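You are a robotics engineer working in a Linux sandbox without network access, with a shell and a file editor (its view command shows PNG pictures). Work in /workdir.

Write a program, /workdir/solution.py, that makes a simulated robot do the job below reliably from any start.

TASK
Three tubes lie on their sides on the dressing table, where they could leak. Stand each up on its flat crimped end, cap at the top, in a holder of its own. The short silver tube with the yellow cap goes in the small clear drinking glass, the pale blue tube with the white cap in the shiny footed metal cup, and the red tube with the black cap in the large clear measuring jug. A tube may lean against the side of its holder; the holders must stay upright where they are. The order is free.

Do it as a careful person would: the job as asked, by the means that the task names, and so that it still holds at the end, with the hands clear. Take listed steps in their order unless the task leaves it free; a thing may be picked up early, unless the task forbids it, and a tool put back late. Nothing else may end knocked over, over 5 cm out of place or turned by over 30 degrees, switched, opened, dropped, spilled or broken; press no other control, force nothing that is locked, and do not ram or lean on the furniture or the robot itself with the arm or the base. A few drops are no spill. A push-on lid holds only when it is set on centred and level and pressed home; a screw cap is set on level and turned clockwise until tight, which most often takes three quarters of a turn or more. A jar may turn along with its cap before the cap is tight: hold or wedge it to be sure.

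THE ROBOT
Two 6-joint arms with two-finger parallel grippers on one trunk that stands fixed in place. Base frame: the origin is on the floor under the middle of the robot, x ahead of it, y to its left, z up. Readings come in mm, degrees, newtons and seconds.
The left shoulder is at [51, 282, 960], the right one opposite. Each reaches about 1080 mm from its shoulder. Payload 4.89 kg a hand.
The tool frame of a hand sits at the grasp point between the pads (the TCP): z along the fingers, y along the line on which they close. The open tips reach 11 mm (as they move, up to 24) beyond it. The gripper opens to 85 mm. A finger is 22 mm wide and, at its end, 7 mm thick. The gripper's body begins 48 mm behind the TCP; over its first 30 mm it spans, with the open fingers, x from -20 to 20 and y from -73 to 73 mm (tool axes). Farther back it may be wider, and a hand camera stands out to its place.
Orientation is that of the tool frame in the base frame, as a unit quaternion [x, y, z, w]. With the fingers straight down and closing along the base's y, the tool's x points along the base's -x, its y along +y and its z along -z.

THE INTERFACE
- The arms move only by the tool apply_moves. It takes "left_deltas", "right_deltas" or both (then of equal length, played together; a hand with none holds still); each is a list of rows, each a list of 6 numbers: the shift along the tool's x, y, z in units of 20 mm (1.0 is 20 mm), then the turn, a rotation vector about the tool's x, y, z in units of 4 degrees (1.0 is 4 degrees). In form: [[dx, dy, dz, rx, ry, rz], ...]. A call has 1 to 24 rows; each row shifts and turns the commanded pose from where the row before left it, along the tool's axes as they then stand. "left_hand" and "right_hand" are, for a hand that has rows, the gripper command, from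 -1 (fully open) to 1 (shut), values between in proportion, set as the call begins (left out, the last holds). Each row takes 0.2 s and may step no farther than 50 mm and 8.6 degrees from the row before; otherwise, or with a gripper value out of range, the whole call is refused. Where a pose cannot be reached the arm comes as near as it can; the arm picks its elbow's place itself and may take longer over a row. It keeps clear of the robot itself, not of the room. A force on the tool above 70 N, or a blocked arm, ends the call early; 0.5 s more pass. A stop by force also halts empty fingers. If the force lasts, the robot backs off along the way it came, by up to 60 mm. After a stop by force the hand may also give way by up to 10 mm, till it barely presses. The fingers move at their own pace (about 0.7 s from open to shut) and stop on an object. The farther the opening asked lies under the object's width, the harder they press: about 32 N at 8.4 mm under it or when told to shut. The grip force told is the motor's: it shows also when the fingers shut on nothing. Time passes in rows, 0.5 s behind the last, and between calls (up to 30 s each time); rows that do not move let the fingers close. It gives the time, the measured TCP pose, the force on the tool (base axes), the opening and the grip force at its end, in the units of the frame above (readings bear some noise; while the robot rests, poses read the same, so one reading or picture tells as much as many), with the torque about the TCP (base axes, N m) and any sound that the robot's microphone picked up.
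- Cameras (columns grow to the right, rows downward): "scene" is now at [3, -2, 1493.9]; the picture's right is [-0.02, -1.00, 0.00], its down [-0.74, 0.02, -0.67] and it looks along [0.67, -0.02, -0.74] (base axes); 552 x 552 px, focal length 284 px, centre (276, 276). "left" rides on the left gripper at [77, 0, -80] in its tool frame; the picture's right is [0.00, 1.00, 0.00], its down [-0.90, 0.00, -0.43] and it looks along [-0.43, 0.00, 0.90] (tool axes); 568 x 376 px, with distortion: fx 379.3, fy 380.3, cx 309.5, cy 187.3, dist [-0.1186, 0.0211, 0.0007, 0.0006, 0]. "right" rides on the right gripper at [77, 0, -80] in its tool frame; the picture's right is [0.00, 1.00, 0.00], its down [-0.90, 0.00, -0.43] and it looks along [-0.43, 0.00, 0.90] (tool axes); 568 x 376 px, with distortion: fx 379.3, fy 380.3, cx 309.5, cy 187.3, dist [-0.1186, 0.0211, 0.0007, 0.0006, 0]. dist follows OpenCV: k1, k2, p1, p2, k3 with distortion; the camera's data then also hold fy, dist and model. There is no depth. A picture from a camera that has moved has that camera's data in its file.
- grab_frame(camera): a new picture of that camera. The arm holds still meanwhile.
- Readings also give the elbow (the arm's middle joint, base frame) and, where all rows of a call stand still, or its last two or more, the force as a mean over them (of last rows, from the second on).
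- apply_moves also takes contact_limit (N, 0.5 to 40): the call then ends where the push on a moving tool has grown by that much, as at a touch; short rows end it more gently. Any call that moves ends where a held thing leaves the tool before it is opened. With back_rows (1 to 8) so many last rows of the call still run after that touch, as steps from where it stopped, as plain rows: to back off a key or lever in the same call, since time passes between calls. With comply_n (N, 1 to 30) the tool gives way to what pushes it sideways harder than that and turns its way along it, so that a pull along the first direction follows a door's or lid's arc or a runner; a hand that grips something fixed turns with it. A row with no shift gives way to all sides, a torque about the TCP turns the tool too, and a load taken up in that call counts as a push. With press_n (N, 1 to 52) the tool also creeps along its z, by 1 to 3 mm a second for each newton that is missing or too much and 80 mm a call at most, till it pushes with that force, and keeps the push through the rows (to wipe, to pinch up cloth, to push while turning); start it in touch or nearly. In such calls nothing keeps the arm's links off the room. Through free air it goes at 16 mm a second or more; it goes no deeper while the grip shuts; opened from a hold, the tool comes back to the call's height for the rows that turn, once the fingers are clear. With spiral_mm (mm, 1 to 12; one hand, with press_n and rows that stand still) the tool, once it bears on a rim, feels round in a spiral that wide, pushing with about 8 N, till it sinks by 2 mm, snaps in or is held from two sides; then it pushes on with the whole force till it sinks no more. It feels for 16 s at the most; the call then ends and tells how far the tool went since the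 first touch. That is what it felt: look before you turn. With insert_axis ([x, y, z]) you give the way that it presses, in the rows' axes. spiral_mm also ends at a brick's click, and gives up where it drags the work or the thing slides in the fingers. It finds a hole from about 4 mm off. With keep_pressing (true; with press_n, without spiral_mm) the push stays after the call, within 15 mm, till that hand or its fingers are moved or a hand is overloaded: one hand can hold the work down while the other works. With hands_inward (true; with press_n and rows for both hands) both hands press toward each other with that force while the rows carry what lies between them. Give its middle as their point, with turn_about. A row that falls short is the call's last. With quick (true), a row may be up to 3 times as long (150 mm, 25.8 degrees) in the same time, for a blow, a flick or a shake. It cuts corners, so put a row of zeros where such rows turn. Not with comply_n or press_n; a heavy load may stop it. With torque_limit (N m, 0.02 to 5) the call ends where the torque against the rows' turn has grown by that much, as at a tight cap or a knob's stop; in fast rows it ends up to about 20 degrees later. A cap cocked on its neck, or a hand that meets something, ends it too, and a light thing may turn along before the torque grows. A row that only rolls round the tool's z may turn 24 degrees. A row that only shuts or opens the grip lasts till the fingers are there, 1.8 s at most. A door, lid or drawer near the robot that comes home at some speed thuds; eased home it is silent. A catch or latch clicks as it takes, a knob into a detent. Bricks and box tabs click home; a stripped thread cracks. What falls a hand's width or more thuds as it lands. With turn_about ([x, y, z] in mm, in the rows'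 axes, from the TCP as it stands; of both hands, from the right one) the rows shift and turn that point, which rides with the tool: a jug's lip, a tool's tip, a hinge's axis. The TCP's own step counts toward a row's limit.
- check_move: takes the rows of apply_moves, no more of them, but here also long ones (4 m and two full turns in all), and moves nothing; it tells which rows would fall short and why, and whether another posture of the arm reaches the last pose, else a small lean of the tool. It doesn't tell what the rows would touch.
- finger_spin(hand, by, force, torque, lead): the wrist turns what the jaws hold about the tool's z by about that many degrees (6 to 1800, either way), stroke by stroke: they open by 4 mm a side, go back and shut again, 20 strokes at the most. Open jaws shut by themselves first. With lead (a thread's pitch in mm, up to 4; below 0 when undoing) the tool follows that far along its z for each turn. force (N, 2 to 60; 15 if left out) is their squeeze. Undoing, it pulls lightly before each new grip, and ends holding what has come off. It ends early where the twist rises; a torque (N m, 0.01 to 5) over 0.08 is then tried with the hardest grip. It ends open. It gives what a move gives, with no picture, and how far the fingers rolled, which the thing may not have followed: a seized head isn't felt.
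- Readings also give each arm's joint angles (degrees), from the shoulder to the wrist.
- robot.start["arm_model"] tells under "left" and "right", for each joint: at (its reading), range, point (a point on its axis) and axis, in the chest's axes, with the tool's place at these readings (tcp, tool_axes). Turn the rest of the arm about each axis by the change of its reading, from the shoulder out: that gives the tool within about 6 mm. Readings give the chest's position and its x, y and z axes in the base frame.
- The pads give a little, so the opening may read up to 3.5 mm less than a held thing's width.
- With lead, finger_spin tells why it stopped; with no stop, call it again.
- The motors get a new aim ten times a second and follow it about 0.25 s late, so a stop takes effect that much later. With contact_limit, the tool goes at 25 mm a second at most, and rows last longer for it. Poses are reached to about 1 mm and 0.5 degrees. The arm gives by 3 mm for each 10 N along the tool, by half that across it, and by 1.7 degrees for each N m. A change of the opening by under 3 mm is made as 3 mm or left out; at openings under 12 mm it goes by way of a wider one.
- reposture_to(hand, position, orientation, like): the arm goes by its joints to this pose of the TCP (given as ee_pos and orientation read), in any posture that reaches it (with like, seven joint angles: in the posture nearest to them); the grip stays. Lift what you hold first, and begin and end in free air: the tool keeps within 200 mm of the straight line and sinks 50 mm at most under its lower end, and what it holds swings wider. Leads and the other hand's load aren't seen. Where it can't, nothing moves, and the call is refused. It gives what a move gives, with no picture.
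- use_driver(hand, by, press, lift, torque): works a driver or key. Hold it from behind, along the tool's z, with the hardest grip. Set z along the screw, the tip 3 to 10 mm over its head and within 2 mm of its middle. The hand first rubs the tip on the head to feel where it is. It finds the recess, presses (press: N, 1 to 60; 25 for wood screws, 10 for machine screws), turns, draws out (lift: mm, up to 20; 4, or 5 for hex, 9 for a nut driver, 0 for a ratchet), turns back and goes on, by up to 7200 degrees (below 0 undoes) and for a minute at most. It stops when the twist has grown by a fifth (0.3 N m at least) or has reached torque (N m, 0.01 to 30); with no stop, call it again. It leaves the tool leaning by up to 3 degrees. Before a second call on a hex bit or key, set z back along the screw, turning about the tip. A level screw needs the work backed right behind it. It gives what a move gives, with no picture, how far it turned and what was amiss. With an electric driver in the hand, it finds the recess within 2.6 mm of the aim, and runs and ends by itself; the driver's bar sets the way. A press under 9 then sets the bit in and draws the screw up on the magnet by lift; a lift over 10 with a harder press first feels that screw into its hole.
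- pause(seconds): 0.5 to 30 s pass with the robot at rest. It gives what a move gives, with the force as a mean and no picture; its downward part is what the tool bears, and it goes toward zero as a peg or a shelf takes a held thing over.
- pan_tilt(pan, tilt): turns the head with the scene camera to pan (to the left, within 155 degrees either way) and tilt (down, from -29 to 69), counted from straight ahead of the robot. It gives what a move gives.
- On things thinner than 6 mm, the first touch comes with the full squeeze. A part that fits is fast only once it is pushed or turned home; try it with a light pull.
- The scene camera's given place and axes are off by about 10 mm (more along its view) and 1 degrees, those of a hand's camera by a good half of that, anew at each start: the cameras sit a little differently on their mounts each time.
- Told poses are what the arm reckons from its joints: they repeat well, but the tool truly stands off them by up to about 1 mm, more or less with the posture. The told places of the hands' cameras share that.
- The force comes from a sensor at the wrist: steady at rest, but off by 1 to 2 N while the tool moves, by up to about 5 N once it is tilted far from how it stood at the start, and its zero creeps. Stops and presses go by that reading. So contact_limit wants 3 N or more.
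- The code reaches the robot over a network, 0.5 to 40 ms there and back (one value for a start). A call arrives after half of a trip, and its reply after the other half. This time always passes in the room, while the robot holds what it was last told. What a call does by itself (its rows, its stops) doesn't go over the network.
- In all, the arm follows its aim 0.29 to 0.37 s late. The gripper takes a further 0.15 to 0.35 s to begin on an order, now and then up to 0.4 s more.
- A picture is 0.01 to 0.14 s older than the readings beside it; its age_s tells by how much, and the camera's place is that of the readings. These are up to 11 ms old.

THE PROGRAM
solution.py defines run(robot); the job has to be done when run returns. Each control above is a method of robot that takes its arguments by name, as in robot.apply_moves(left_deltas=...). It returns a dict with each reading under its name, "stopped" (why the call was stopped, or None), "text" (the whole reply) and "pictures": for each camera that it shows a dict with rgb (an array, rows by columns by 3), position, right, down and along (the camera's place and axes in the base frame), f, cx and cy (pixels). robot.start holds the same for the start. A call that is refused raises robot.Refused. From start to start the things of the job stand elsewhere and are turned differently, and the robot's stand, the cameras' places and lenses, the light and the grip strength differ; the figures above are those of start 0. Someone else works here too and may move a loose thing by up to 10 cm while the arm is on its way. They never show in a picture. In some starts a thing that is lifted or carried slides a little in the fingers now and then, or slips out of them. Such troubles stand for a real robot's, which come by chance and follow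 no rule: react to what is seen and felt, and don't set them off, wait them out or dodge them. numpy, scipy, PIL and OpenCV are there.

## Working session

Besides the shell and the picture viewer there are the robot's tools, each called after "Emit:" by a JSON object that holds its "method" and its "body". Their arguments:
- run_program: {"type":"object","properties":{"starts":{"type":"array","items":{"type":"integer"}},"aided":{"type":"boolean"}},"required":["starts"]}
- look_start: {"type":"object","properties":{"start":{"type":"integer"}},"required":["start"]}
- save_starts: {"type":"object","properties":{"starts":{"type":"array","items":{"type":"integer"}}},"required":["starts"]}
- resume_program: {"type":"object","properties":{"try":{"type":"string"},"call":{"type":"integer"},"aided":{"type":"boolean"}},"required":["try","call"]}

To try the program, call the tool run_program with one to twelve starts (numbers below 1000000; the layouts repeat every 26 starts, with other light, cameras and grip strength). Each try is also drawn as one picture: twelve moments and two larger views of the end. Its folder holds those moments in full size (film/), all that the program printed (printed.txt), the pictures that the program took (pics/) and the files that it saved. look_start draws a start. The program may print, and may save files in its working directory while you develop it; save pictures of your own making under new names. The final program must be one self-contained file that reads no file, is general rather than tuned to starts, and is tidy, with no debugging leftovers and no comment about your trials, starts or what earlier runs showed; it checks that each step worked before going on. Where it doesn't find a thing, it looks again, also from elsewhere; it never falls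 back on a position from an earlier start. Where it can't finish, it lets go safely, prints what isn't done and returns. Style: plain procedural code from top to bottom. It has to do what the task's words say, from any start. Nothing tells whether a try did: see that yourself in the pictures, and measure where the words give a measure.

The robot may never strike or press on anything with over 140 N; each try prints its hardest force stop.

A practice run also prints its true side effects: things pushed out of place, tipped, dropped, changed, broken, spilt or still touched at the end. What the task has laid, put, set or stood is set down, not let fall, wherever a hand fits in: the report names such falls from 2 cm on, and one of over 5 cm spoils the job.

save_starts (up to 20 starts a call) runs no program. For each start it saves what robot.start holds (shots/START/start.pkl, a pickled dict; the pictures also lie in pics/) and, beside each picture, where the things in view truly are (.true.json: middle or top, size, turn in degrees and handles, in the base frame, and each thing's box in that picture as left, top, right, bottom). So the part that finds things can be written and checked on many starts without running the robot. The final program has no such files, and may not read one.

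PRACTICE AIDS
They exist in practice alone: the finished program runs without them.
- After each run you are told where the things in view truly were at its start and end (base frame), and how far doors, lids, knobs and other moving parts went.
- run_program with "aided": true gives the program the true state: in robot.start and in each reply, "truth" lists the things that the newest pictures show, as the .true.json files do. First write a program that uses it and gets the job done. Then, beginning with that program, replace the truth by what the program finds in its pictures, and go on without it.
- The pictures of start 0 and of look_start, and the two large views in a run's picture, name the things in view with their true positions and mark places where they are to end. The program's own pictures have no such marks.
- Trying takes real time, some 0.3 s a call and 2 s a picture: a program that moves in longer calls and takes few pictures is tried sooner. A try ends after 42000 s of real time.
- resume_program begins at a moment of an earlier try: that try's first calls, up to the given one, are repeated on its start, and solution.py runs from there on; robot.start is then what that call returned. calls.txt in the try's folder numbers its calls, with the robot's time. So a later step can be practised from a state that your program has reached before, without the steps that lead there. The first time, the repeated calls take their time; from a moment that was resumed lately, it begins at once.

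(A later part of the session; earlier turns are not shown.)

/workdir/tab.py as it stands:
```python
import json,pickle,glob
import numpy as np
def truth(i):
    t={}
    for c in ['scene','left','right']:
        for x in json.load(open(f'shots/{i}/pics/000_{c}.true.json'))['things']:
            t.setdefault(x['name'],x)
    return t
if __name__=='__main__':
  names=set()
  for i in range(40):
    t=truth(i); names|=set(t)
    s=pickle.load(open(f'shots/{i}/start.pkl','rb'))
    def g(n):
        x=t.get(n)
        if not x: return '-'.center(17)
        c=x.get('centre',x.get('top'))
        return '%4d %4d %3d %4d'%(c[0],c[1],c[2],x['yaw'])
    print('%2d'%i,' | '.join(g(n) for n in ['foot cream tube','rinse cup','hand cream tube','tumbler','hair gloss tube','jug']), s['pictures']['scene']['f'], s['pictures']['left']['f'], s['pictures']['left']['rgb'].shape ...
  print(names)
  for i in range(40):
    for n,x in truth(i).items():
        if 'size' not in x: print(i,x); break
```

View /workdir/v/h.png

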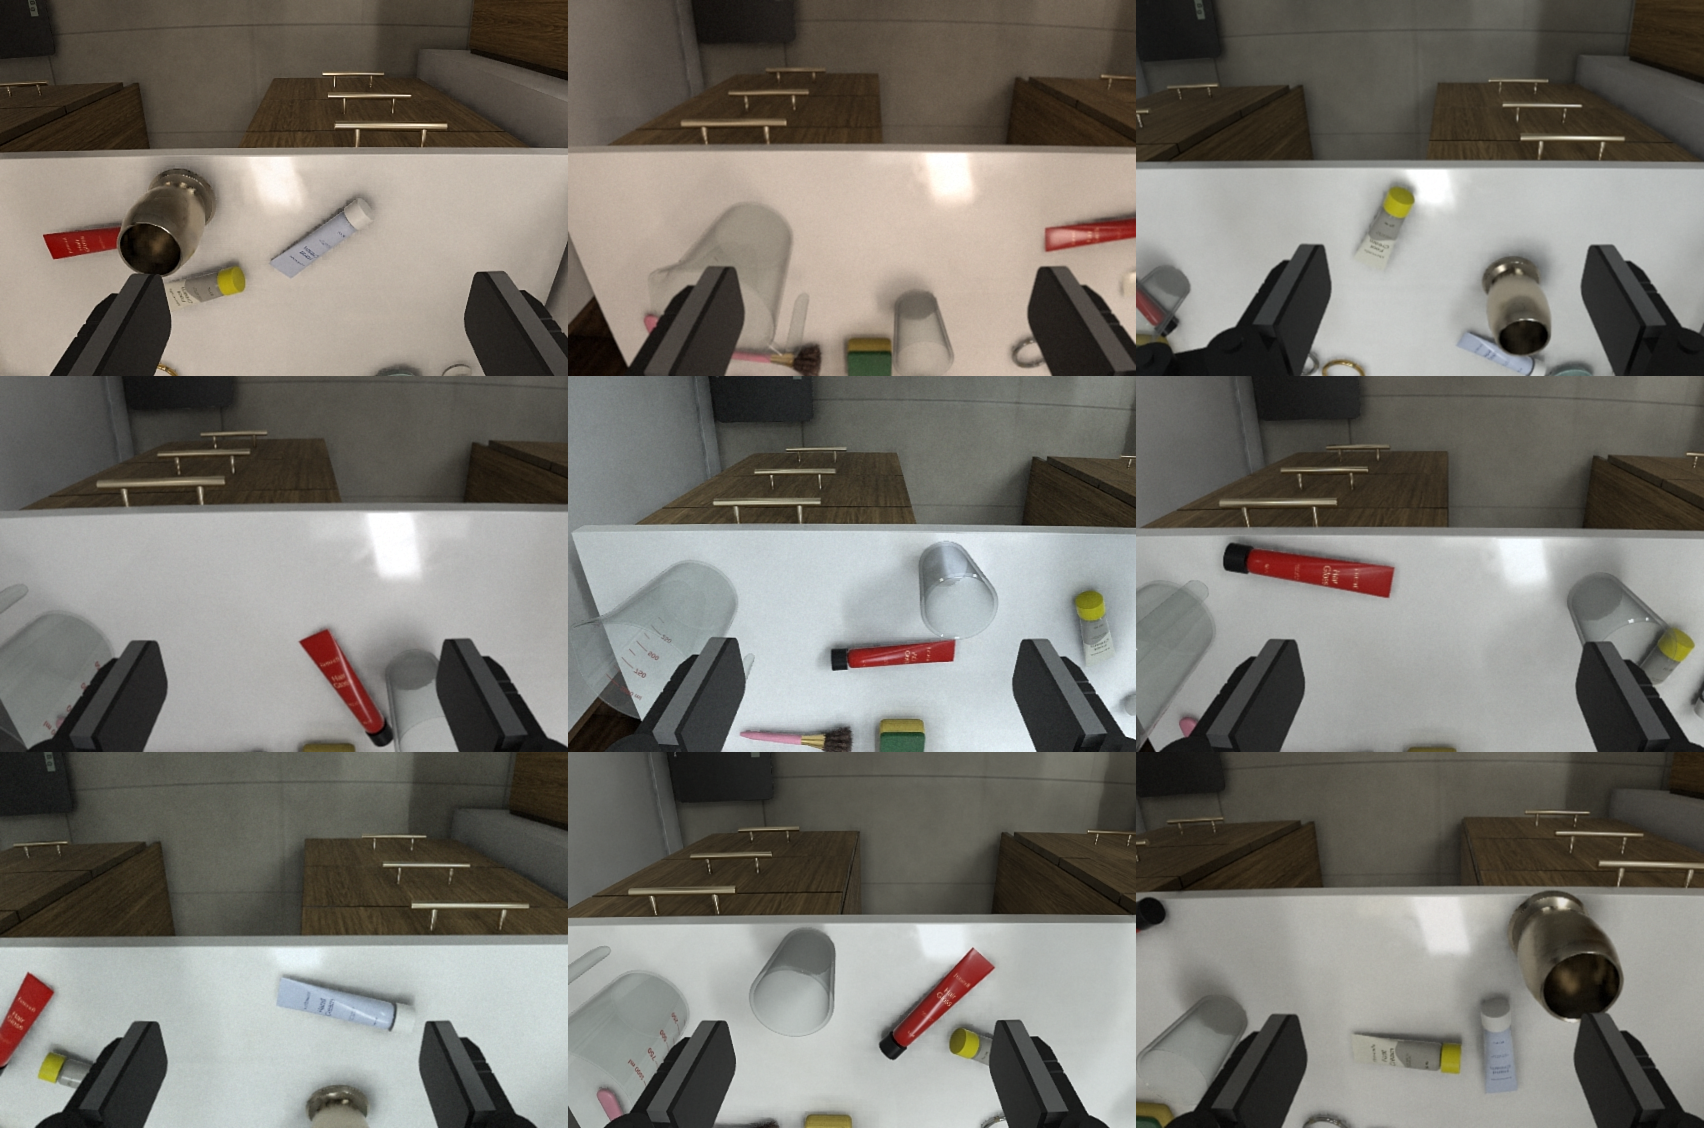

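```bash
cd /workdir; cat > base0.py <<'E'
import numpy as np, cv2
from scipy.spatial.transform import Rotation as Rot
SIDE={'left':1.0,'right':-1.0}
UP=np.array([0,0,1.0])
AXIS1=np.array([60.0,420.0,960.0]); L1,L2,D4,D5,D6=425.0,392.0,134.0,100.0,242.0
LIM=np.array([[-170,170],[-95,112],[2,164],[-66,273],[-170,170],[-175,175]],float)
CAM=np.array([77.0,0,-80.0])
def fk(hand,q):
    s=SIDE[hand]; q=np.radians(q)
    psi=-s*q[...,0]; z0=np.zeros_like(psi)
    e=np.stack([np.cos(psi),np.sin(psi),z0],-1); n=np.stack([-np.sin(psi),np.cos(psi),z0],-1)
    def inp(a): return np.sin(a)[...,None]*e+np.cos(a)[...,None]*UP
    sh=AXIS1*[1,s,1]
    el=sh+L1*inp(q[...,1]); w1=el+L2*inp(q[...,1]+q[...,2])
    m=inp(q[...,1]+q[...,2]-q[...,3]+np.pi/2)
    w2=w1-s*D4*n; w3=w2+D5*m
    k=np.cross(n,m)
    z=np.sin(q[...,4])[...,None]*k-s*np.cos(q[...,4])[...,None]*n
    x0=-m; y0=np.cross(z,x0); r=(-s*q[...,5])[...,None]
    x=np.cos(r)*x0+np.sin(r)*y0; y=np.cross(z,x)
    return w3+D6*z,np.stack([x,y,z],-1),(el,w1,w2,w3,n,m)
def ik(hand,p,R):
    s=SIDE[hand]; z=R[...,2]; x=R[...,0]
    w=p-D6*z-AXIS1*[1,s,1]
    rho=np.hypot(w[...,0],w[...,1])
    psi=np.arctan2(w[...,1],w[...,0])+s*np.arcsin(np.clip(D4/rho,-1,1)); z0=np.zeros_like(psi)
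    e=np.stack([np.cos(psi),np.sin(psi),z0],-1); n=np.stack([-np.sin(psi),np.cos(psi),z0],-1)
    m=np.cross(z,n); sn=np.linalg.norm(m,axis=-1); m=m/sn[...,None]
    q5=np.arctan2(sn,-s*(z*n).sum(-1))
    w1=w-D5*m; r=(w1*e).sum(-1); h=w1[...,2]
    c=(r*r+h*h-L1*L1-L2*L2)/(2*L1*L2)
    q3=np.arccos(np.where(abs(c)<=1,c,np.nan))
    q2=np.arctan2(r,h)-np.arctan2(L2*np.sin(q3),L1+L2*np.cos(q3))
    a=np.arctan2((m*e).sum(-1),m[...,2])
    q4=q2+q3+np.pi/2-a
    q6=-s*np.arctan2((x*np.cross(z,-m)).sum(-1),(x*-m).sum(-1))
    return np.degrees(np.stack([-s*psi,q2,q3,q4,q5,q6],-1))
def toolR(yaw,tilt):
    # fingers down, camera on the near side when yaw=0; tilt>0 points the fingers forward
    return (Rot.from_euler('z',yaw,degrees=True)*Rot.from_euler('y',180-tilt,degrees=True)).as_matrix()
class Bot:
    def __init__(s,robot): s.r=robot; s.last=dict(robot.start); s.n=0
    def upd(s,o): s.last.update(o); return o
    def pose(s,h): return np.array(s.last[h+'_ee_pos'],float),Rot.from_quat(s.last[h+'_orientation']).as_matrix()
    def q(s,h): return np.delete(np.array(s.last[h+'_joint angles'],float),2)
    def rows(s,h,poses):
        p,R=s.pose(h); out=[]
        for p2,R2 in poses:
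            out.append(list(R.T@(p2-p)/20)+list(Rot.from_matrix(R.T@R2).as_rotvec(degrees=True)/4)); p,R=p2,R2
        return out
    def jpath(s,h,p,R,step=40,turn=7):
        q0=ik(h,*s.pose(h)); q1=ik(h,p,R); assert np.isfinite(q1).all(),(h,p)
        for n in range(1,200):
            P,RR,_=fk(h,q0+np.linspace(0,1,n+1)[:,None]*(q1-q0))
            if np.linalg.norm(np.diff(P,axis=0),axis=1).max()<step and np.degrees((Rot.from_matrix(RR[:-1]).inv()*Rot.from_matrix(RR[1:])).magnitude()).max()<turn: break
        return list(zip(P[1:],RR[1:]))
    def lpath(s,h,p,R,step=40,turn=7):
        p0,R0=s.pose(h); rv=Rot.from_matrix(R0.T@R).as_rotvec()
        n=int(max(np.linalg.norm(p-p0)/step,np.degrees(np.linalg.norm(rv))/turn))+1
        return [(p0+(p-p0)*t,R0@Rot.from_rotvec(rv*t).as_matrix()) for t in np.linspace(0,1,n+1)[1:]]
    def play(s,paths,**kw):
        rows={h:s.rows(h,p) for h,p in paths.items()}
        n=max(len(r) for r in rows.values())
        for h in rows: rows[h]+=[[0]*6]*(n-len(rows[h]))
        for i in range(0,n,24):
            o=s.upd(s.r.apply_moves(**{h+'_deltas':r[i:i+24] for h,r in rows.items()},**kw))
            if o['stopped']: print('stopped',o['stopped']); break
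        return o
E
python3 -c "
from base0 import *
import pickle
for i in [0,1,2]:
  s=pickle.load(open(f'shots/{i}/start.pkl','rb'))
  for h in SIDE:
    q=np.delete(s[h+'_joint angles'],2); p,R,_=fk(h,q); print(p.round(1),s[h+'_ee_pos'],ik(h,np.array(s[h+'_ee_pos']),Rot.from_quat(s[h+'_orientation']).as_matrix()).round(1),q)
# check against the product of exponentials
s=pickle.load(open(f'shots/0/start.pkl','rb'))
for h in SIDE:
  m=s['arm_model'][h]; q=np.array([20,30,70,60,60,40.]); q7=np.insert(q,2,0)
  p=np.array(m['tcp']); R=np.array(m['tool_axes']).T
  for j in range(6,-1,-1):
    r=Rot.from_rotvec(np.array(m['axis'][j])*np.radians(q7[j]-m['at'][j])).as_matrix(); p=r@(p-m['point'][j])+m['point'][j]; R=r@R
  P,RR,_=fk(h,q); print(p+[0,0,960],P,abs(R-RR).max(),ik(h,P,RR))
"
python3 -c "
from tab import *
for i in range(26):
    t=truth(i); t2=truth(i+26) if i<14 else {}
    t={**t2,**t}; o=[]
    for n in ['foot cream','hand cream','hair gloss']:
        c=np.array(t[n+' tube']['centre']); k=t.get(n+' cap')
        o.append('%s %s'%(c[:2], 'dir %4.0f d %.1f z %d tilt %d'%(np.degrees(np.arctan2(*(np.array(k['centre'])-c)[1::-1])),np.linalg.norm(np.array(k['centre'])-c),k['centre'][2],k['tilt']) if k else '?'))
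    print(i,o)
"
```

```text
[ 498.2  257.4 1120.9] [498.0, 257.4, 1121.0] [ 3.7 -5.9 98.8 92.9 90.   3.7] [ 3.7 -5.9 98.8 92.9 90.   3.7]
[ 551.2 -239.  1142.8] [551.4, -239.2, 1142.7] [ 5.4  1.9 88.1 90.  90.   5.4] [ 5.4  1.9 88.1 90.  90.   5.4]
[ 531.5  353.  1132.7] [531.7, 352.8, 1133.0] [-8.2 -4.7 95.9 91.3 90.1 -8.1] [-8.2 -4.7 96.  91.3 90.1 -8.1]
[ 523.4 -201.4 1146.9] [523.2, -201.0, 1147.6] [10.1  0.3 89.  89.3 90.  10.1] [10.1  0.4 89.  89.3 90.  10.1]
[ 508.   237.8 1134.5] [507.9, 237.7, 1134.6] [ 6.1 -3.6 94.7 90.9 90.1  6. ] [ 6.1 -3.6 94.7 91.  90.1  6. ]
[ 576.2 -283.3 1054.1] [576.2, -283.7, 1054.1] [  0.3   4.7  98.2 102.9  90.    0.3] [  0.3   4.7  98.2 102.9  90.    0.3]
[ 480.60287887   -4.51202182 1035.1195138 ] [ 480.62750108   -4.46122209 1035.16577454] 2.3445512791819834e-05 [20. 30. 70. 60. 60. 40.]
[ 480.53073101    4.41949698 1035.12755301] [ 480.62750108    4.46122209 1035.16577454] 6.747332946693829e-05 [20. 30. 70. 60. 60. 40.]
0 ['[793.  73.] dir   -8 d 55.0 z 837 tilt 84', '[905. 268.] ?', '[ 744. -195.] dir   -2 d 73.2 z 834 tilt 86']
1 ['[777. 206.] dir  114 d 55.1 z 837 tilt 83', '[707. 361.] dir  134 d 62.6 z 836 tilt 84', '[704.  91.] dir  102 d 74.8 z 835 tilt 85']
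2 ['[685. 154.] dir  155 d 54.6 z 837 tilt 84', '[900. 312.] ?', '[ 794. -240.] dir   30 d 73.3 z 835 tilt 85']
3 ['[816. 289.] dir  174 d 54.8 z 837 tilt 83', '[784. 464.] dir   83 d 62.9 z 836 tilt 84', '[720. -35.] dir  -88 d 73.3 z 835 tilt 85']
4 ['[864. 235.] dir -117 d 55.5 z 837 tilt 83', '[820. 320.] dir   18 d 63.6 z 836 tilt 84', '[864. -90.] dir  123 d 74.0 z 834 tilt 86']
5 ['[868. 176.] dir   71 d 54.5 z 837 tilt 83', '[756. 224.] dir -140 d 62.9 z 836 tilt 84', '[ 797. -308.] dir  -74 d 73.9 z 834 tilt 86']
6 ['[850. 141.] dir   13 d 54.8 z 837 tilt 83', '[1074.  140.] ?', '[ 809. -121.] dir   63 d 74.0 z 834 tilt 86']
7 ['[929. 192.] ?', '[896. 282.] dir -165 d 62.5 z 836 tilt 84', '[885. -59.] ?']
8 ['[736. -13.] dir -154 d 55.0 z 837 tilt 84', '[882. 149.] dir -107 d 63.0 z 836 tilt 84', '[ 767. -271.] dir  -88 d 74.2 z 834 tilt 86']
9 ['[841. 105.] dir  -71 d 55.5 z 837 tilt 84', '[717. 314.] dir   81 d 63.2 z 836 tilt 84', '[ 771. -100.] dir    5 d 73.5 z 834 tilt 86']
10 ['[923. 213.] dir  102 d 55.6 z 837 tilt 83', '[846. 281.] dir   51 d 63.0 z 836 tilt 84', '[ 863. -207.] dir  -86 d 74.4 z 835 tilt 85']
11 ['[768.  -8.] dir  164 d 54.6 z 837 tilt 84', '[754.  92.] dir   -7 d 63.9 z 836 tilt 84', '[ 634. -371.] dir -103 d 73.9 z 834 tilt 86']
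12 ['[938. 251.] ?', '[771. 372.] dir   40 d 62.9 z 836 tilt 84', '[ 793. -130.] dir   23 d 74.1 z 834 tilt 86']
13 ['[709. -46.] dir -154 d 55.0 z 837 tilt 84', '[764.  64.] dir -150 d 62.7 z 836 tilt 84', '[ 832. -314.] dir   -5 d 73.4 z 834 tilt 86']
14 ['[892.  93.] dir -179 d 55.5 z 837 tilt 83', '[829. 175.] dir -164 d 62.8 z 836 tilt 84', '[743. -16.] dir  119 d 73.6 z 834 tilt 86']
15 ['[990. 108.] ?', '[821. 217.] dir  151 d 62.2 z 836 tilt 84', '[ 816. -227.] dir   40 d 74.1 z 835 tilt 85']
16 ['[899.  20.] dir   49 d 55.8 z 837 tilt 83', '[768. 234.] dir   82 d 63.0 z 836 tilt 84', '[ 835. -200.] ?']
17 ['[927. 114.] ?', '[930. 291.] ?', '[857. -12.] ?']
18 ['[967. 173.] ?', '[730. 264.] dir -110 d 63.0 z 836 tilt 84', '[ 817. -178.] dir  -31 d 73.7 z 834 tilt 86']
19 ['[830. 157.] dir   89 d 54.5 z 837 tilt 84', '[836. 264.] dir -173 d 62.9 z 836 tilt 84', '[ 685. -152.] dir  111 d 74.0 z 835 tilt 85']
20 ['[811. 113.] dir -174 d 55.8 z 837 tilt 83', '[914. 277.] ?', '[ 765. -280.] dir  -87 d 73.4 z 835 tilt 85']
21 ['[744. 136.] dir  120 d 54.7 z 837 tilt 83', '[887. 259.] dir   27 d 63.0 z 836 tilt 84', '[ 788. -194.] dir  -29 d 73.6 z 834 tilt 86']
22 ['[832. 196.] ?', '[1015.  208.] ?', '[774. -94.] dir   28 d 74.1 z 835 tilt 85']
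23 ['[699. 224.] dir   97 d 55.9 z 837 tilt 83', '[950. 232.] ?', '[761. -24.] ?']
24 ['[775. -40.] dir -119 d 55.5 z 837 tilt 83', '[663. 244.] dir   79 d 63.5 z 836 tilt 84', '[ 697. -123.] dir  -42 d 73.9 z 835 tilt 85']
25 ['[802.  48.] ?', '[844. 283.] dir   26 d 62.6 z 836 tilt 84', '[ 692. -202.] dir   -9 d 74.1 z 834 tilt 86']
```

```bash
cd /workdir; cat > exp1.py <<'E'
import time
def run(robot):
    b=Bot(robot)
    views=[((620,420,1250),0,0),((740,480,1200),-70,0),((720,300,1180),0,-20),((740,180,1200),70,0),((640,160,1250),0,5),((450,450,1150),0,0)]
    for p,yaw,tilt in views:
        t=time.time()
        o=b.play({h:b.jpath(h,np.array(p,float)*[1,s,1],toolR(yaw*s,tilt)) for h,s in SIDE.items()})
        print(time.time()-t,o['text'],list(o['pictures']),o.keys())
        for c,pic in o['pictures'].items(): print(c,pic['age_s'],pic['position'])
        for h in SIDE:
            t=time.time()
            o=robot.grab_frame(camera=h); print(time.time()-t,o['text'],list(o['pictures']),o['pictures'][h]['position'])
    o=robot.grab_frame(camera='scene')
E
cat base0.py exp1.py > solution.py
```

```text
(no output)
```

Emit:
{"method": "run_program", "body": {"starts": [0], "aided": true}}

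```text
start 0: the program ran to its end; ended at 19 s after 19 calls; force stops 0; side effects: none; picture: runs/004_start0/film.png
truly, at the start (base frame, mm): foot cream tube middle [793.0, 73.0, 830.0], turned 81.0 degrees; rinse cup top [895.0, -73.0, 826.0], turned -108.0 degrees; hand cream tube middle [905.0, 268.0, 829.0], turned -99.0 degrees; tumbler top [759.0, 362.0, 834.0], turned -9.0 degrees; hair gloss tube middle [744.0, -195.0, 829.0], turned 88.0 degrees; jug top [709.0, -395.0, 824.0], turned 6.0 degrees; measuring jug middle [724.0, -394.0, 892.0], turned 6.0 degrees; toothbrush tumbler middle [759.0, 362.0, 871.0], turned -9.0 degrees; hair gloss cap middle [817.0, -198.0, 834.0], turned 88.0 degrees
truly, at the end (base frame, mm): foot cream tube middle [793.0, 73.0, 830.0], turned 81.0 degrees; rinse cup top [895.0, -73.0, 826.0], turned -108.0 degrees; hand cream tube middle [905.0, 268.0, 829.0], turned -99.0 degrees; tumbler top [759.0, 362.0, 834.0], turned -9.0 degrees; hair gloss tube middle [744.0, -195.0, 829.0], turned 88.0 degrees; jug top [709.0, -395.0, 824.0], turned 6.0 degrees; measuring jug middle [724.0, -394.0, 892.0], turned 6.0 degrees; toothbrush tumbler middle [759.0, 362.0, 871.0], turned -9.0 degrees
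truly, parts that move: towel warmer door turns from 0 (shut) to 80 (open) degrees: -0 at the start, -0 to -0 on the way, -0 at the end
, 0.04, 0.0]
right_width: 85.0
right_grip_force: 0.1
right_joint angles: [12.4, 17.4, 0.0, 55.4, 77.9, 91.2, 12.5]
right_elbow: [181.9, -386.0, 1366.0]
left joints allow a turn about the tool's z of: [180.0, -160.0]
right joints allow a turn about the tool's z of: [160.0, -180.0]
chest position: [0.1, -0.0, 960.0]
chest axes: [[1.0, 0.0, -0.0002], [0.0, 1.0, 0.0], [0.0002, 0.0, 1.0]]
head pan, tilt: [-1.3, 47.8] [] dict_keys(['stopped', 'text', 'clock', 'left_ee_pos', 'left_orientation', 'left_force', 'left_moment', 'left_width', 'left_grip_force', 'left_joint angles', 'left_elbow', 'right_ee_pos', 'right_orientation', 'right_force', 'right_moment', 'right_width', 'right_grip_force', 'right_joint angles', 'right_elbow', "left joints allow a turn about the tool's z of", "right joints allow a turn about the tool's z of", 'chest position', 'chest axes', 'head pan, tilt', 'truth', 'pictures'])
0.46432018280029297 taken ['left'] [ 558.5  160.6 1323.3]
0.44376611709594727 taken ['right'] [ 556.4 -160.3 1322.2]
2.584834337234497 clock: 18.5
left_ee_pos: [449.6, 450.4, 1150.8]
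left_orientation: [0.002, 1.0, -0.001, 0.0]
left_force: [-0.2, 0.5, 0.0]
left_moment: [-0.06, -0.02, -0.01]
left_width: 85.0
left_grip_force: 0.1
left_joint angles: [-24.6, -17.0, 0.0, 103.2, 86.2, 89.9, -24.8]
left_elbow: [-49.8, 361.9, 1366.0]
right_ee_pos: [449.5, -451.3, 1151.7]
right_orientation: [-0.002, 1.0, -0.001, -0.001]
right_force: [-0.3, -0.4, 0.4]
right_moment: [0.04, -0.04, 0.0]
right_width: 85.0
right_grip_force: 0.2
right_joint angles: [-24.6, -16.9, 0.0, 103.0, 86.0, 90.1, -24.7]
right_elbow: [-50.1, -362.2, 1367.0]
left joints allow a turn about the tool's z of: [150.0, -200.0]
right joints allow a turn about the tool's z of: [200.0, -150.0]
chest position: [-0.2, -0.1, 960.0]
chest axes: [[1.0, 0.0, 0.0001], [0.0, 1.0, 0.0001], [-0.0001, -0.0001, 1.0]]
head pan, tilt: [-1.3, 47.8] [] dict_keys(['stopped', 'text', 'clock', 'left_ee_pos', 'left_orientation', 'left_force', 'left_moment', 'left_width', 'left_grip_force', 'left_joint angles', 'left_elbow', 'right_ee_pos', 'right_orientation', 'right_force', 'right_moment', 'right_width', 'right_grip_force', 'right_joint angles', 'right_elbow', "left joints allow a turn about the tool's z of", "right joints allow a turn about the tool's z of", 'chest position', 'chest axes', 'head pan, tilt', 'truth', 'pictures'])
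0.666022539138794 taken ['left'] [ 373.3  450.8 1231.3]
0.38304591178894043 taken ['right'] [ 372.7 -451.2 1231.6]
```

```bash
cd /workdir; ls runs/004_start0 runs/004_start0/pics; cat runs/004_start0/calls.txt | cut -c1-150| head; grep -E "ee_pos|orientation" runs/004_start0/printed.txt; cat > mont.py <<'E'
import cv2,numpy as np,sys,glob
def mont(files,out,cols=3,scale=1.0):
    ims=[]
    for f in files:
        im=cv2.imread(f) if isinstance(f,str) else f
        if scale!=1: im=cv2.resize(im,None,fx=scale,fy=scale,interpolation=cv2.INTER_AREA if scale<1 else cv2.INTER_CUBIC)
        if isinstance(f,str): cv2.putText(im,f.split('/')[-1][:-4],(3,14),0,0.5,(0,255,255),1)
        ims.append(im)
    h=max(i.shape[0] for i in ims); w=max(i.shape[1] for i in ims)
    ims=[cv2.copyMakeBorder(i,0,h-i.shape[0],0,w-i.shape[1],0) for i in ims]
    while len(ims)%cols: ims.append(np.zeros_like(ims[0]))
    cv2.imwrite(out,np.vstack([np.hstack(ims[j:j+cols]) for j in range(0,len(ims),cols)]))
if __name__=='__main__':
    mont(sys.argv[4:],sys.argv[1],int(sys.argv[2]),float(sys.argv[3]))
E
python3 mont.py v/a.png 3 1 $(ls runs/004_start0/pics/*left.png | sed -n 2,7p) $(ls runs/004_start0/pics/*right.png | sed -n 2,7p)
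```

```text
runs/004_start0:
calls.txt
film
film.png
pics
printed.txt
solution.py

runs/004_start0/pics:
000_left.json
000_left.png
000_right.json
000_right.png
000_scene.json
000_scene.png
002_left.json
002_left.png
003_right.json
003_right.png
006_left.json
006_left.png
007_right.json
007_right.png
009_left.json
009_left.png
010_right.json
010_right.png
013_left.json
013_left.png
014_right.json
014_right.png
016_left.json
016_left.png
017_right.json
017_right.png
020_left.json
020_left.png
021_right.json
021_right.png
022_scene.json
022_scene.png
1 2.9 s apply_moves
2 2.9 s grab_frame
3 2.9 s grab_frame
4 5.9 s apply_moves
5 6.0 s grab_frame
6 6.0 s grab_frame
7 9.8 s apply_moves
8 9.8 s grab_frame
9 9.8 s grab_frame
10 12.7 s apply_moves
left_ee_pos: [619.6, 419.1, 1249.9]
left_orientation: [0.0, 1.0, 0.0, 0.0]
right_ee_pos: [619.8, -420.1, 1249.9]
right_orientation: [0.0, 1.0, 0.0, 0.0]
head pan, tilt: [-1.3, 47.8] [] dict_keys(['stopped', 'text', 'clock', 'left_ee_pos', 'left_orientation', 'left_force', 'left_moment', 'left_width', 'left_grip_force', 'left_joint angles', 'left_elbow', 'right_ee_pos', 'right_orientation', 'right_force', 'right_moment', 'right_width', 'right_grip_force', 'right_joint angles', 'right_elbow', "left joints allow a turn about the tool's z of", "right joints allow a turn about the tool's z of", 'chest position', 'chest axes', 'head pan, tilt', 'truth', 'pictures'])
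left_ee_pos: [740.0, 480.4, 1199.7]
left_orientation: [0.573, 0.82, -0.003, -0.001]
right_ee_pos: [740.4, -479.8, 1199.5]
right_orientation: [-0.574, 0.819, 0.0, 0.002]
head pan, tilt: [-1.3, 47.8] [] dict_keys(['stopped', 'text', 'clock', 'left_ee_pos', 'left_orientation', 'left_force', 'left_moment', 'left_width', 'left_grip_force', 'left_joint angles', 'left_elbow', 'right_ee_pos', 'right_orientation', 'right_force', 'right_moment', 'right_width', 'right_grip_force', 'right_joint angles', 'right_elbow', "left joints allow a turn about the tool's z of", "right joints allow a turn about the tool's z of", 'chest position', 'chest axes', 'head pan, tilt', 'truth', 'pictures'])
left_ee_pos: [720.7, 300.4, 1178.7]
left_orientation: [0.001, 0.985, 0.003, -0.171]
right_ee_pos: [719.9, -300.1, 1180.0]
right_orientation: [0.001, 0.984, -0.002, -0.177]
head pan, tilt: [-1.3, 47.8] [] dict_keys(['stopped', 'text', 'clock', 'left_ee_pos', 'left_orientation', 'left_force', 'left_moment', 'left_width', 'left_grip_force', 'left_joint angles', 'left_elbow', 'right_ee_pos', 'right_orientation', 'right_force', 'right_moment', 'right_width', 'right_grip_force', 'right_joint angles', 'right_elbow', "left joints allow a turn about the tool's z of", "right joints allow a turn about the tool's z of", 'chest position', 'chest axes', 'head pan, tilt', 'truth', 'pictures'])
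left_ee_pos: [739.7, 180.5, 1201.3]
left_orientation: [-0.574, 0.819, -0.001, 0.002]
right_ee_pos: [739.7, -179.3, 1199.9]
right_orientation: [0.574, 0.819, 0.002, -0.001]
head pan, tilt: [-1.3, 47.8] [] dict_keys(['stopped', 'text', 'clock', 'left_ee_pos', 'left_orientation', 'left_force', 'left_moment', 'left_width', 'left_grip_force', 'left_joint angles', 'left_elbow', 'right_ee_pos', 'right_orientation', 'right_force', 'right_moment', 'right_width', 'right_grip_force', 'right_joint angles', 'right_elbow', "left joints allow a turn about the tool's z of", "right joints allow a turn about the tool's z of", 'chest position', 'chest axes', 'head pan, tilt', 'truth', 'pictures'])
left_ee_pos: [641.0, 160.7, 1249.4]
left_orientation: [-0.001, 0.999, -0.002, 0.041]
right_ee_pos: [640.6, -160.4, 1249.5]
right_orientation: [0.001, 0.999, 0.0, 0.046]
head pan, tilt: [-1.3, 47.8] [] dict_keys(['stopped', 'text', 'clock', 'left_ee_pos', 'left_orientation', 'left_force', 'left_moment', 'left_width', 'left_grip_force', 'left_joint angles', 'left_elbow', 'right_ee_pos', 'right_orientation', 'right_force', 'right_moment', 'right_width', 'right_grip_force', 'right_joint angles', 'right_elbow', "left joints allow a turn about the tool's z of", "right joints allow a turn about the tool's z of", 'chest position', 'chest axes', 'head pan, tilt', 'truth', 'pictures'])
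left_ee_pos: [449.6, 450.4, 1150.8]
left_orientation: [0.002, 1.0, -0.001, 0.0]
right_ee_pos: [449.5, -451.3, 1151.7]
right_orientation: [-0.002, 1.0, -0.001, -0.001]
head pan, tilt: [-1.3, 47.8] [] dict_keys(['stopped', 'text', 'clock', 'left_ee_pos', 'left_orientation', 'left_force', 'left_moment', 'left_width', 'left_grip_force', 'left_joint angles', 'left_elbow', 'right_ee_pos', 'right_orientation', 'right_force', 'right_moment', 'right_width', 'right_grip_force', 'right_joint angles', 'right_elbow', "left joints allow a turn about the tool's z of", "right joints allow a turn about the tool's z of", 'chest position', 'chest axes', 'head pan, tilt', 'truth', 'pictures'])
```

View /workdir/v/a.png

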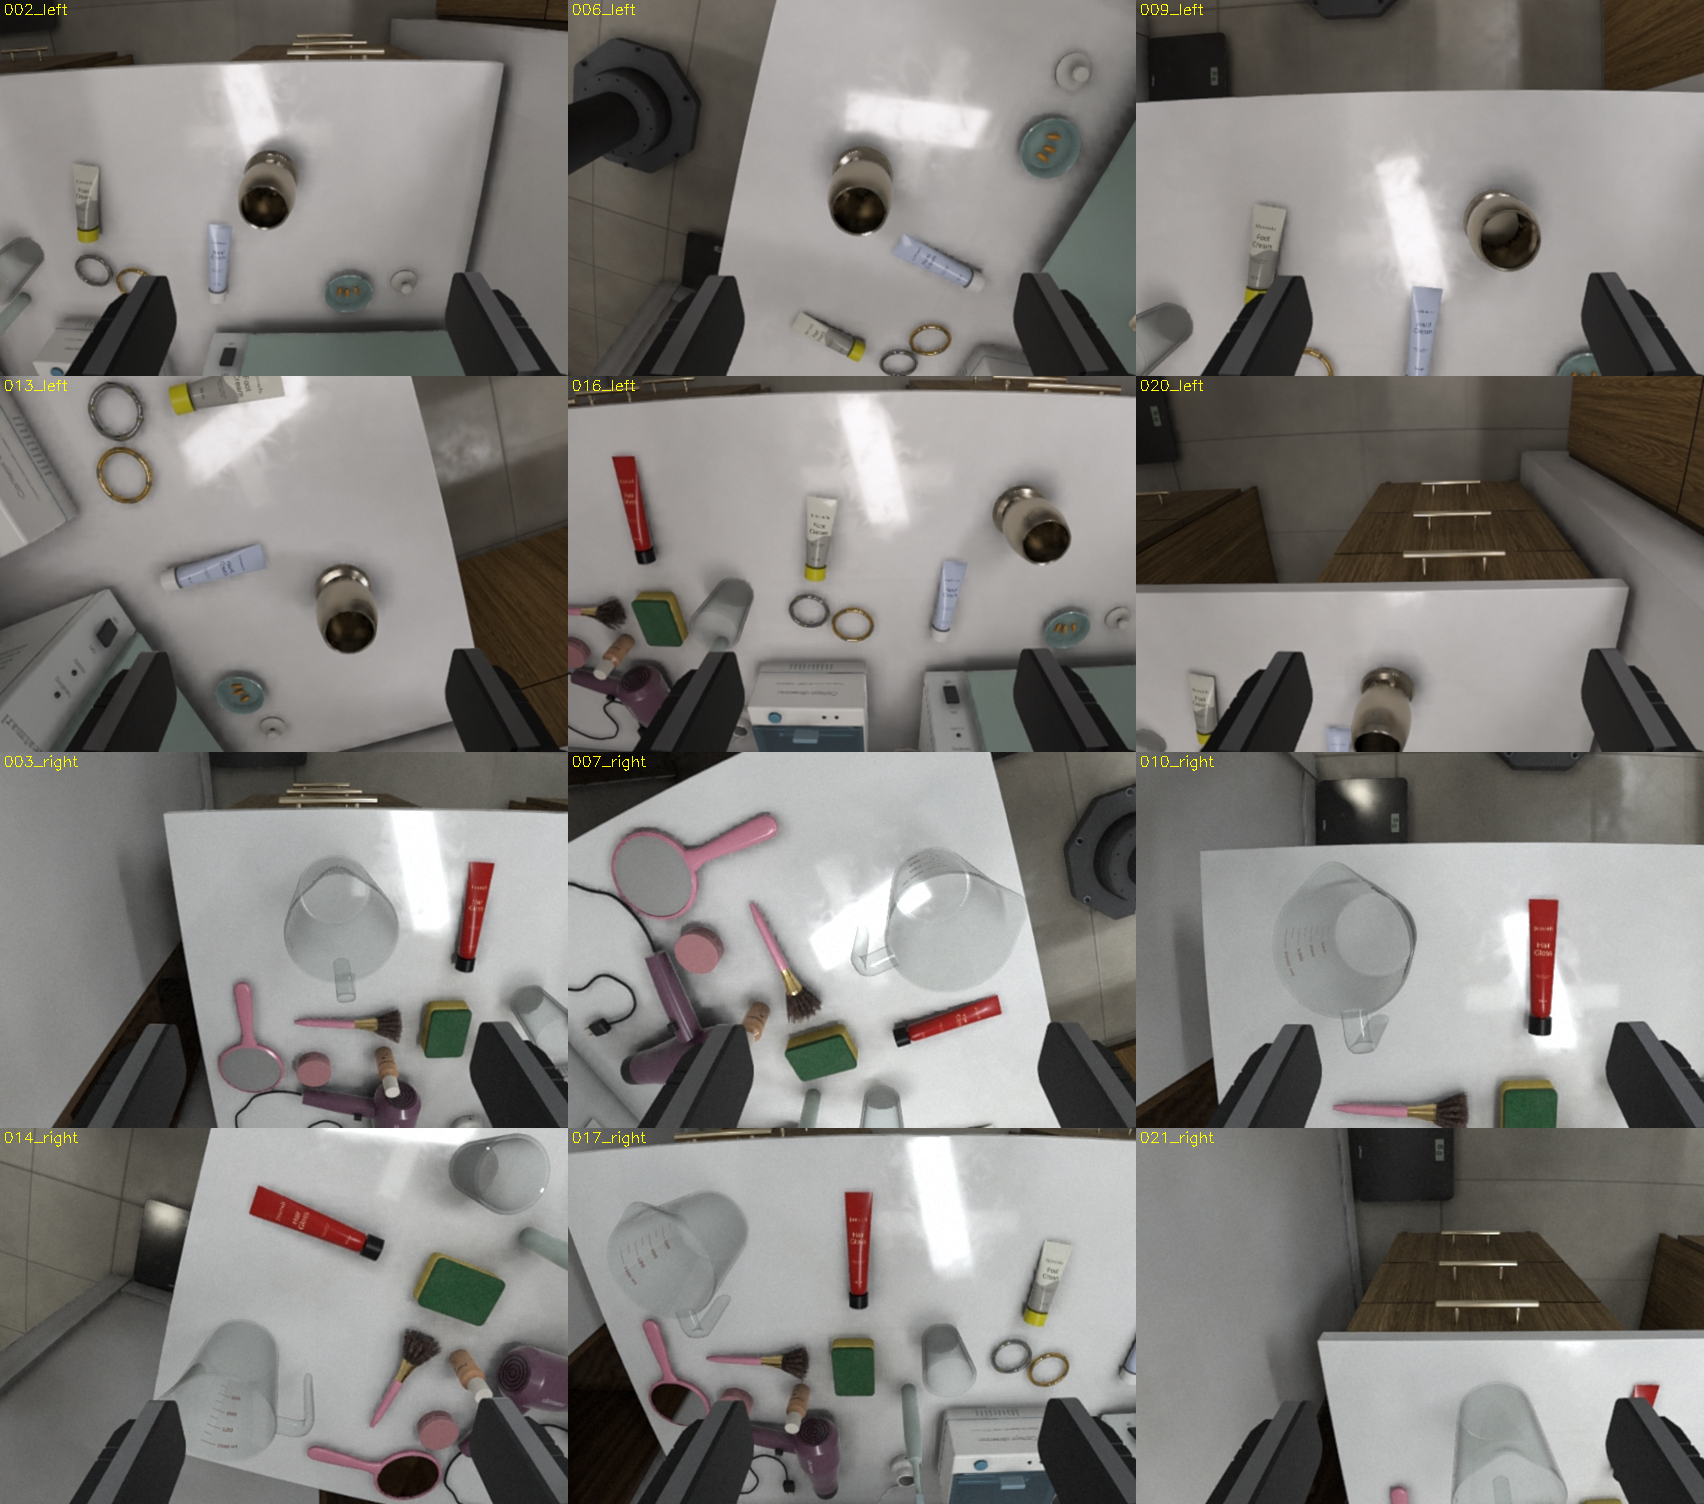

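```bash
cd /workdir; cat > exp1.py <<'E'
import pickle
def run(robot):
    b=Bot(robot)
    views=[((520,330,1100),0,20),((600,430,1250),0,0),((760,480,1220),-70,0),((740,300,1200),0,-15),((760,180,1220),70,0),((620,150,1250),0,3)]
    for p,yaw,tilt in views:
        paths={h:b.jpath(h,np.array(p,float)*[1,s,1],toolR(yaw*s,tilt)) for h,s in SIDE.items()}
        o=b.play({h:p+p[-1:]*2 for h,p in paths.items()})
        for h in SIDE: robot.grab_frame(camera=h)
        print([(o[h+'_ee_pos'],o[h+'_orientation']) for h in SIDE])
E
cat base0.py exp1.py > solution.py
```

```text
(no output)
```

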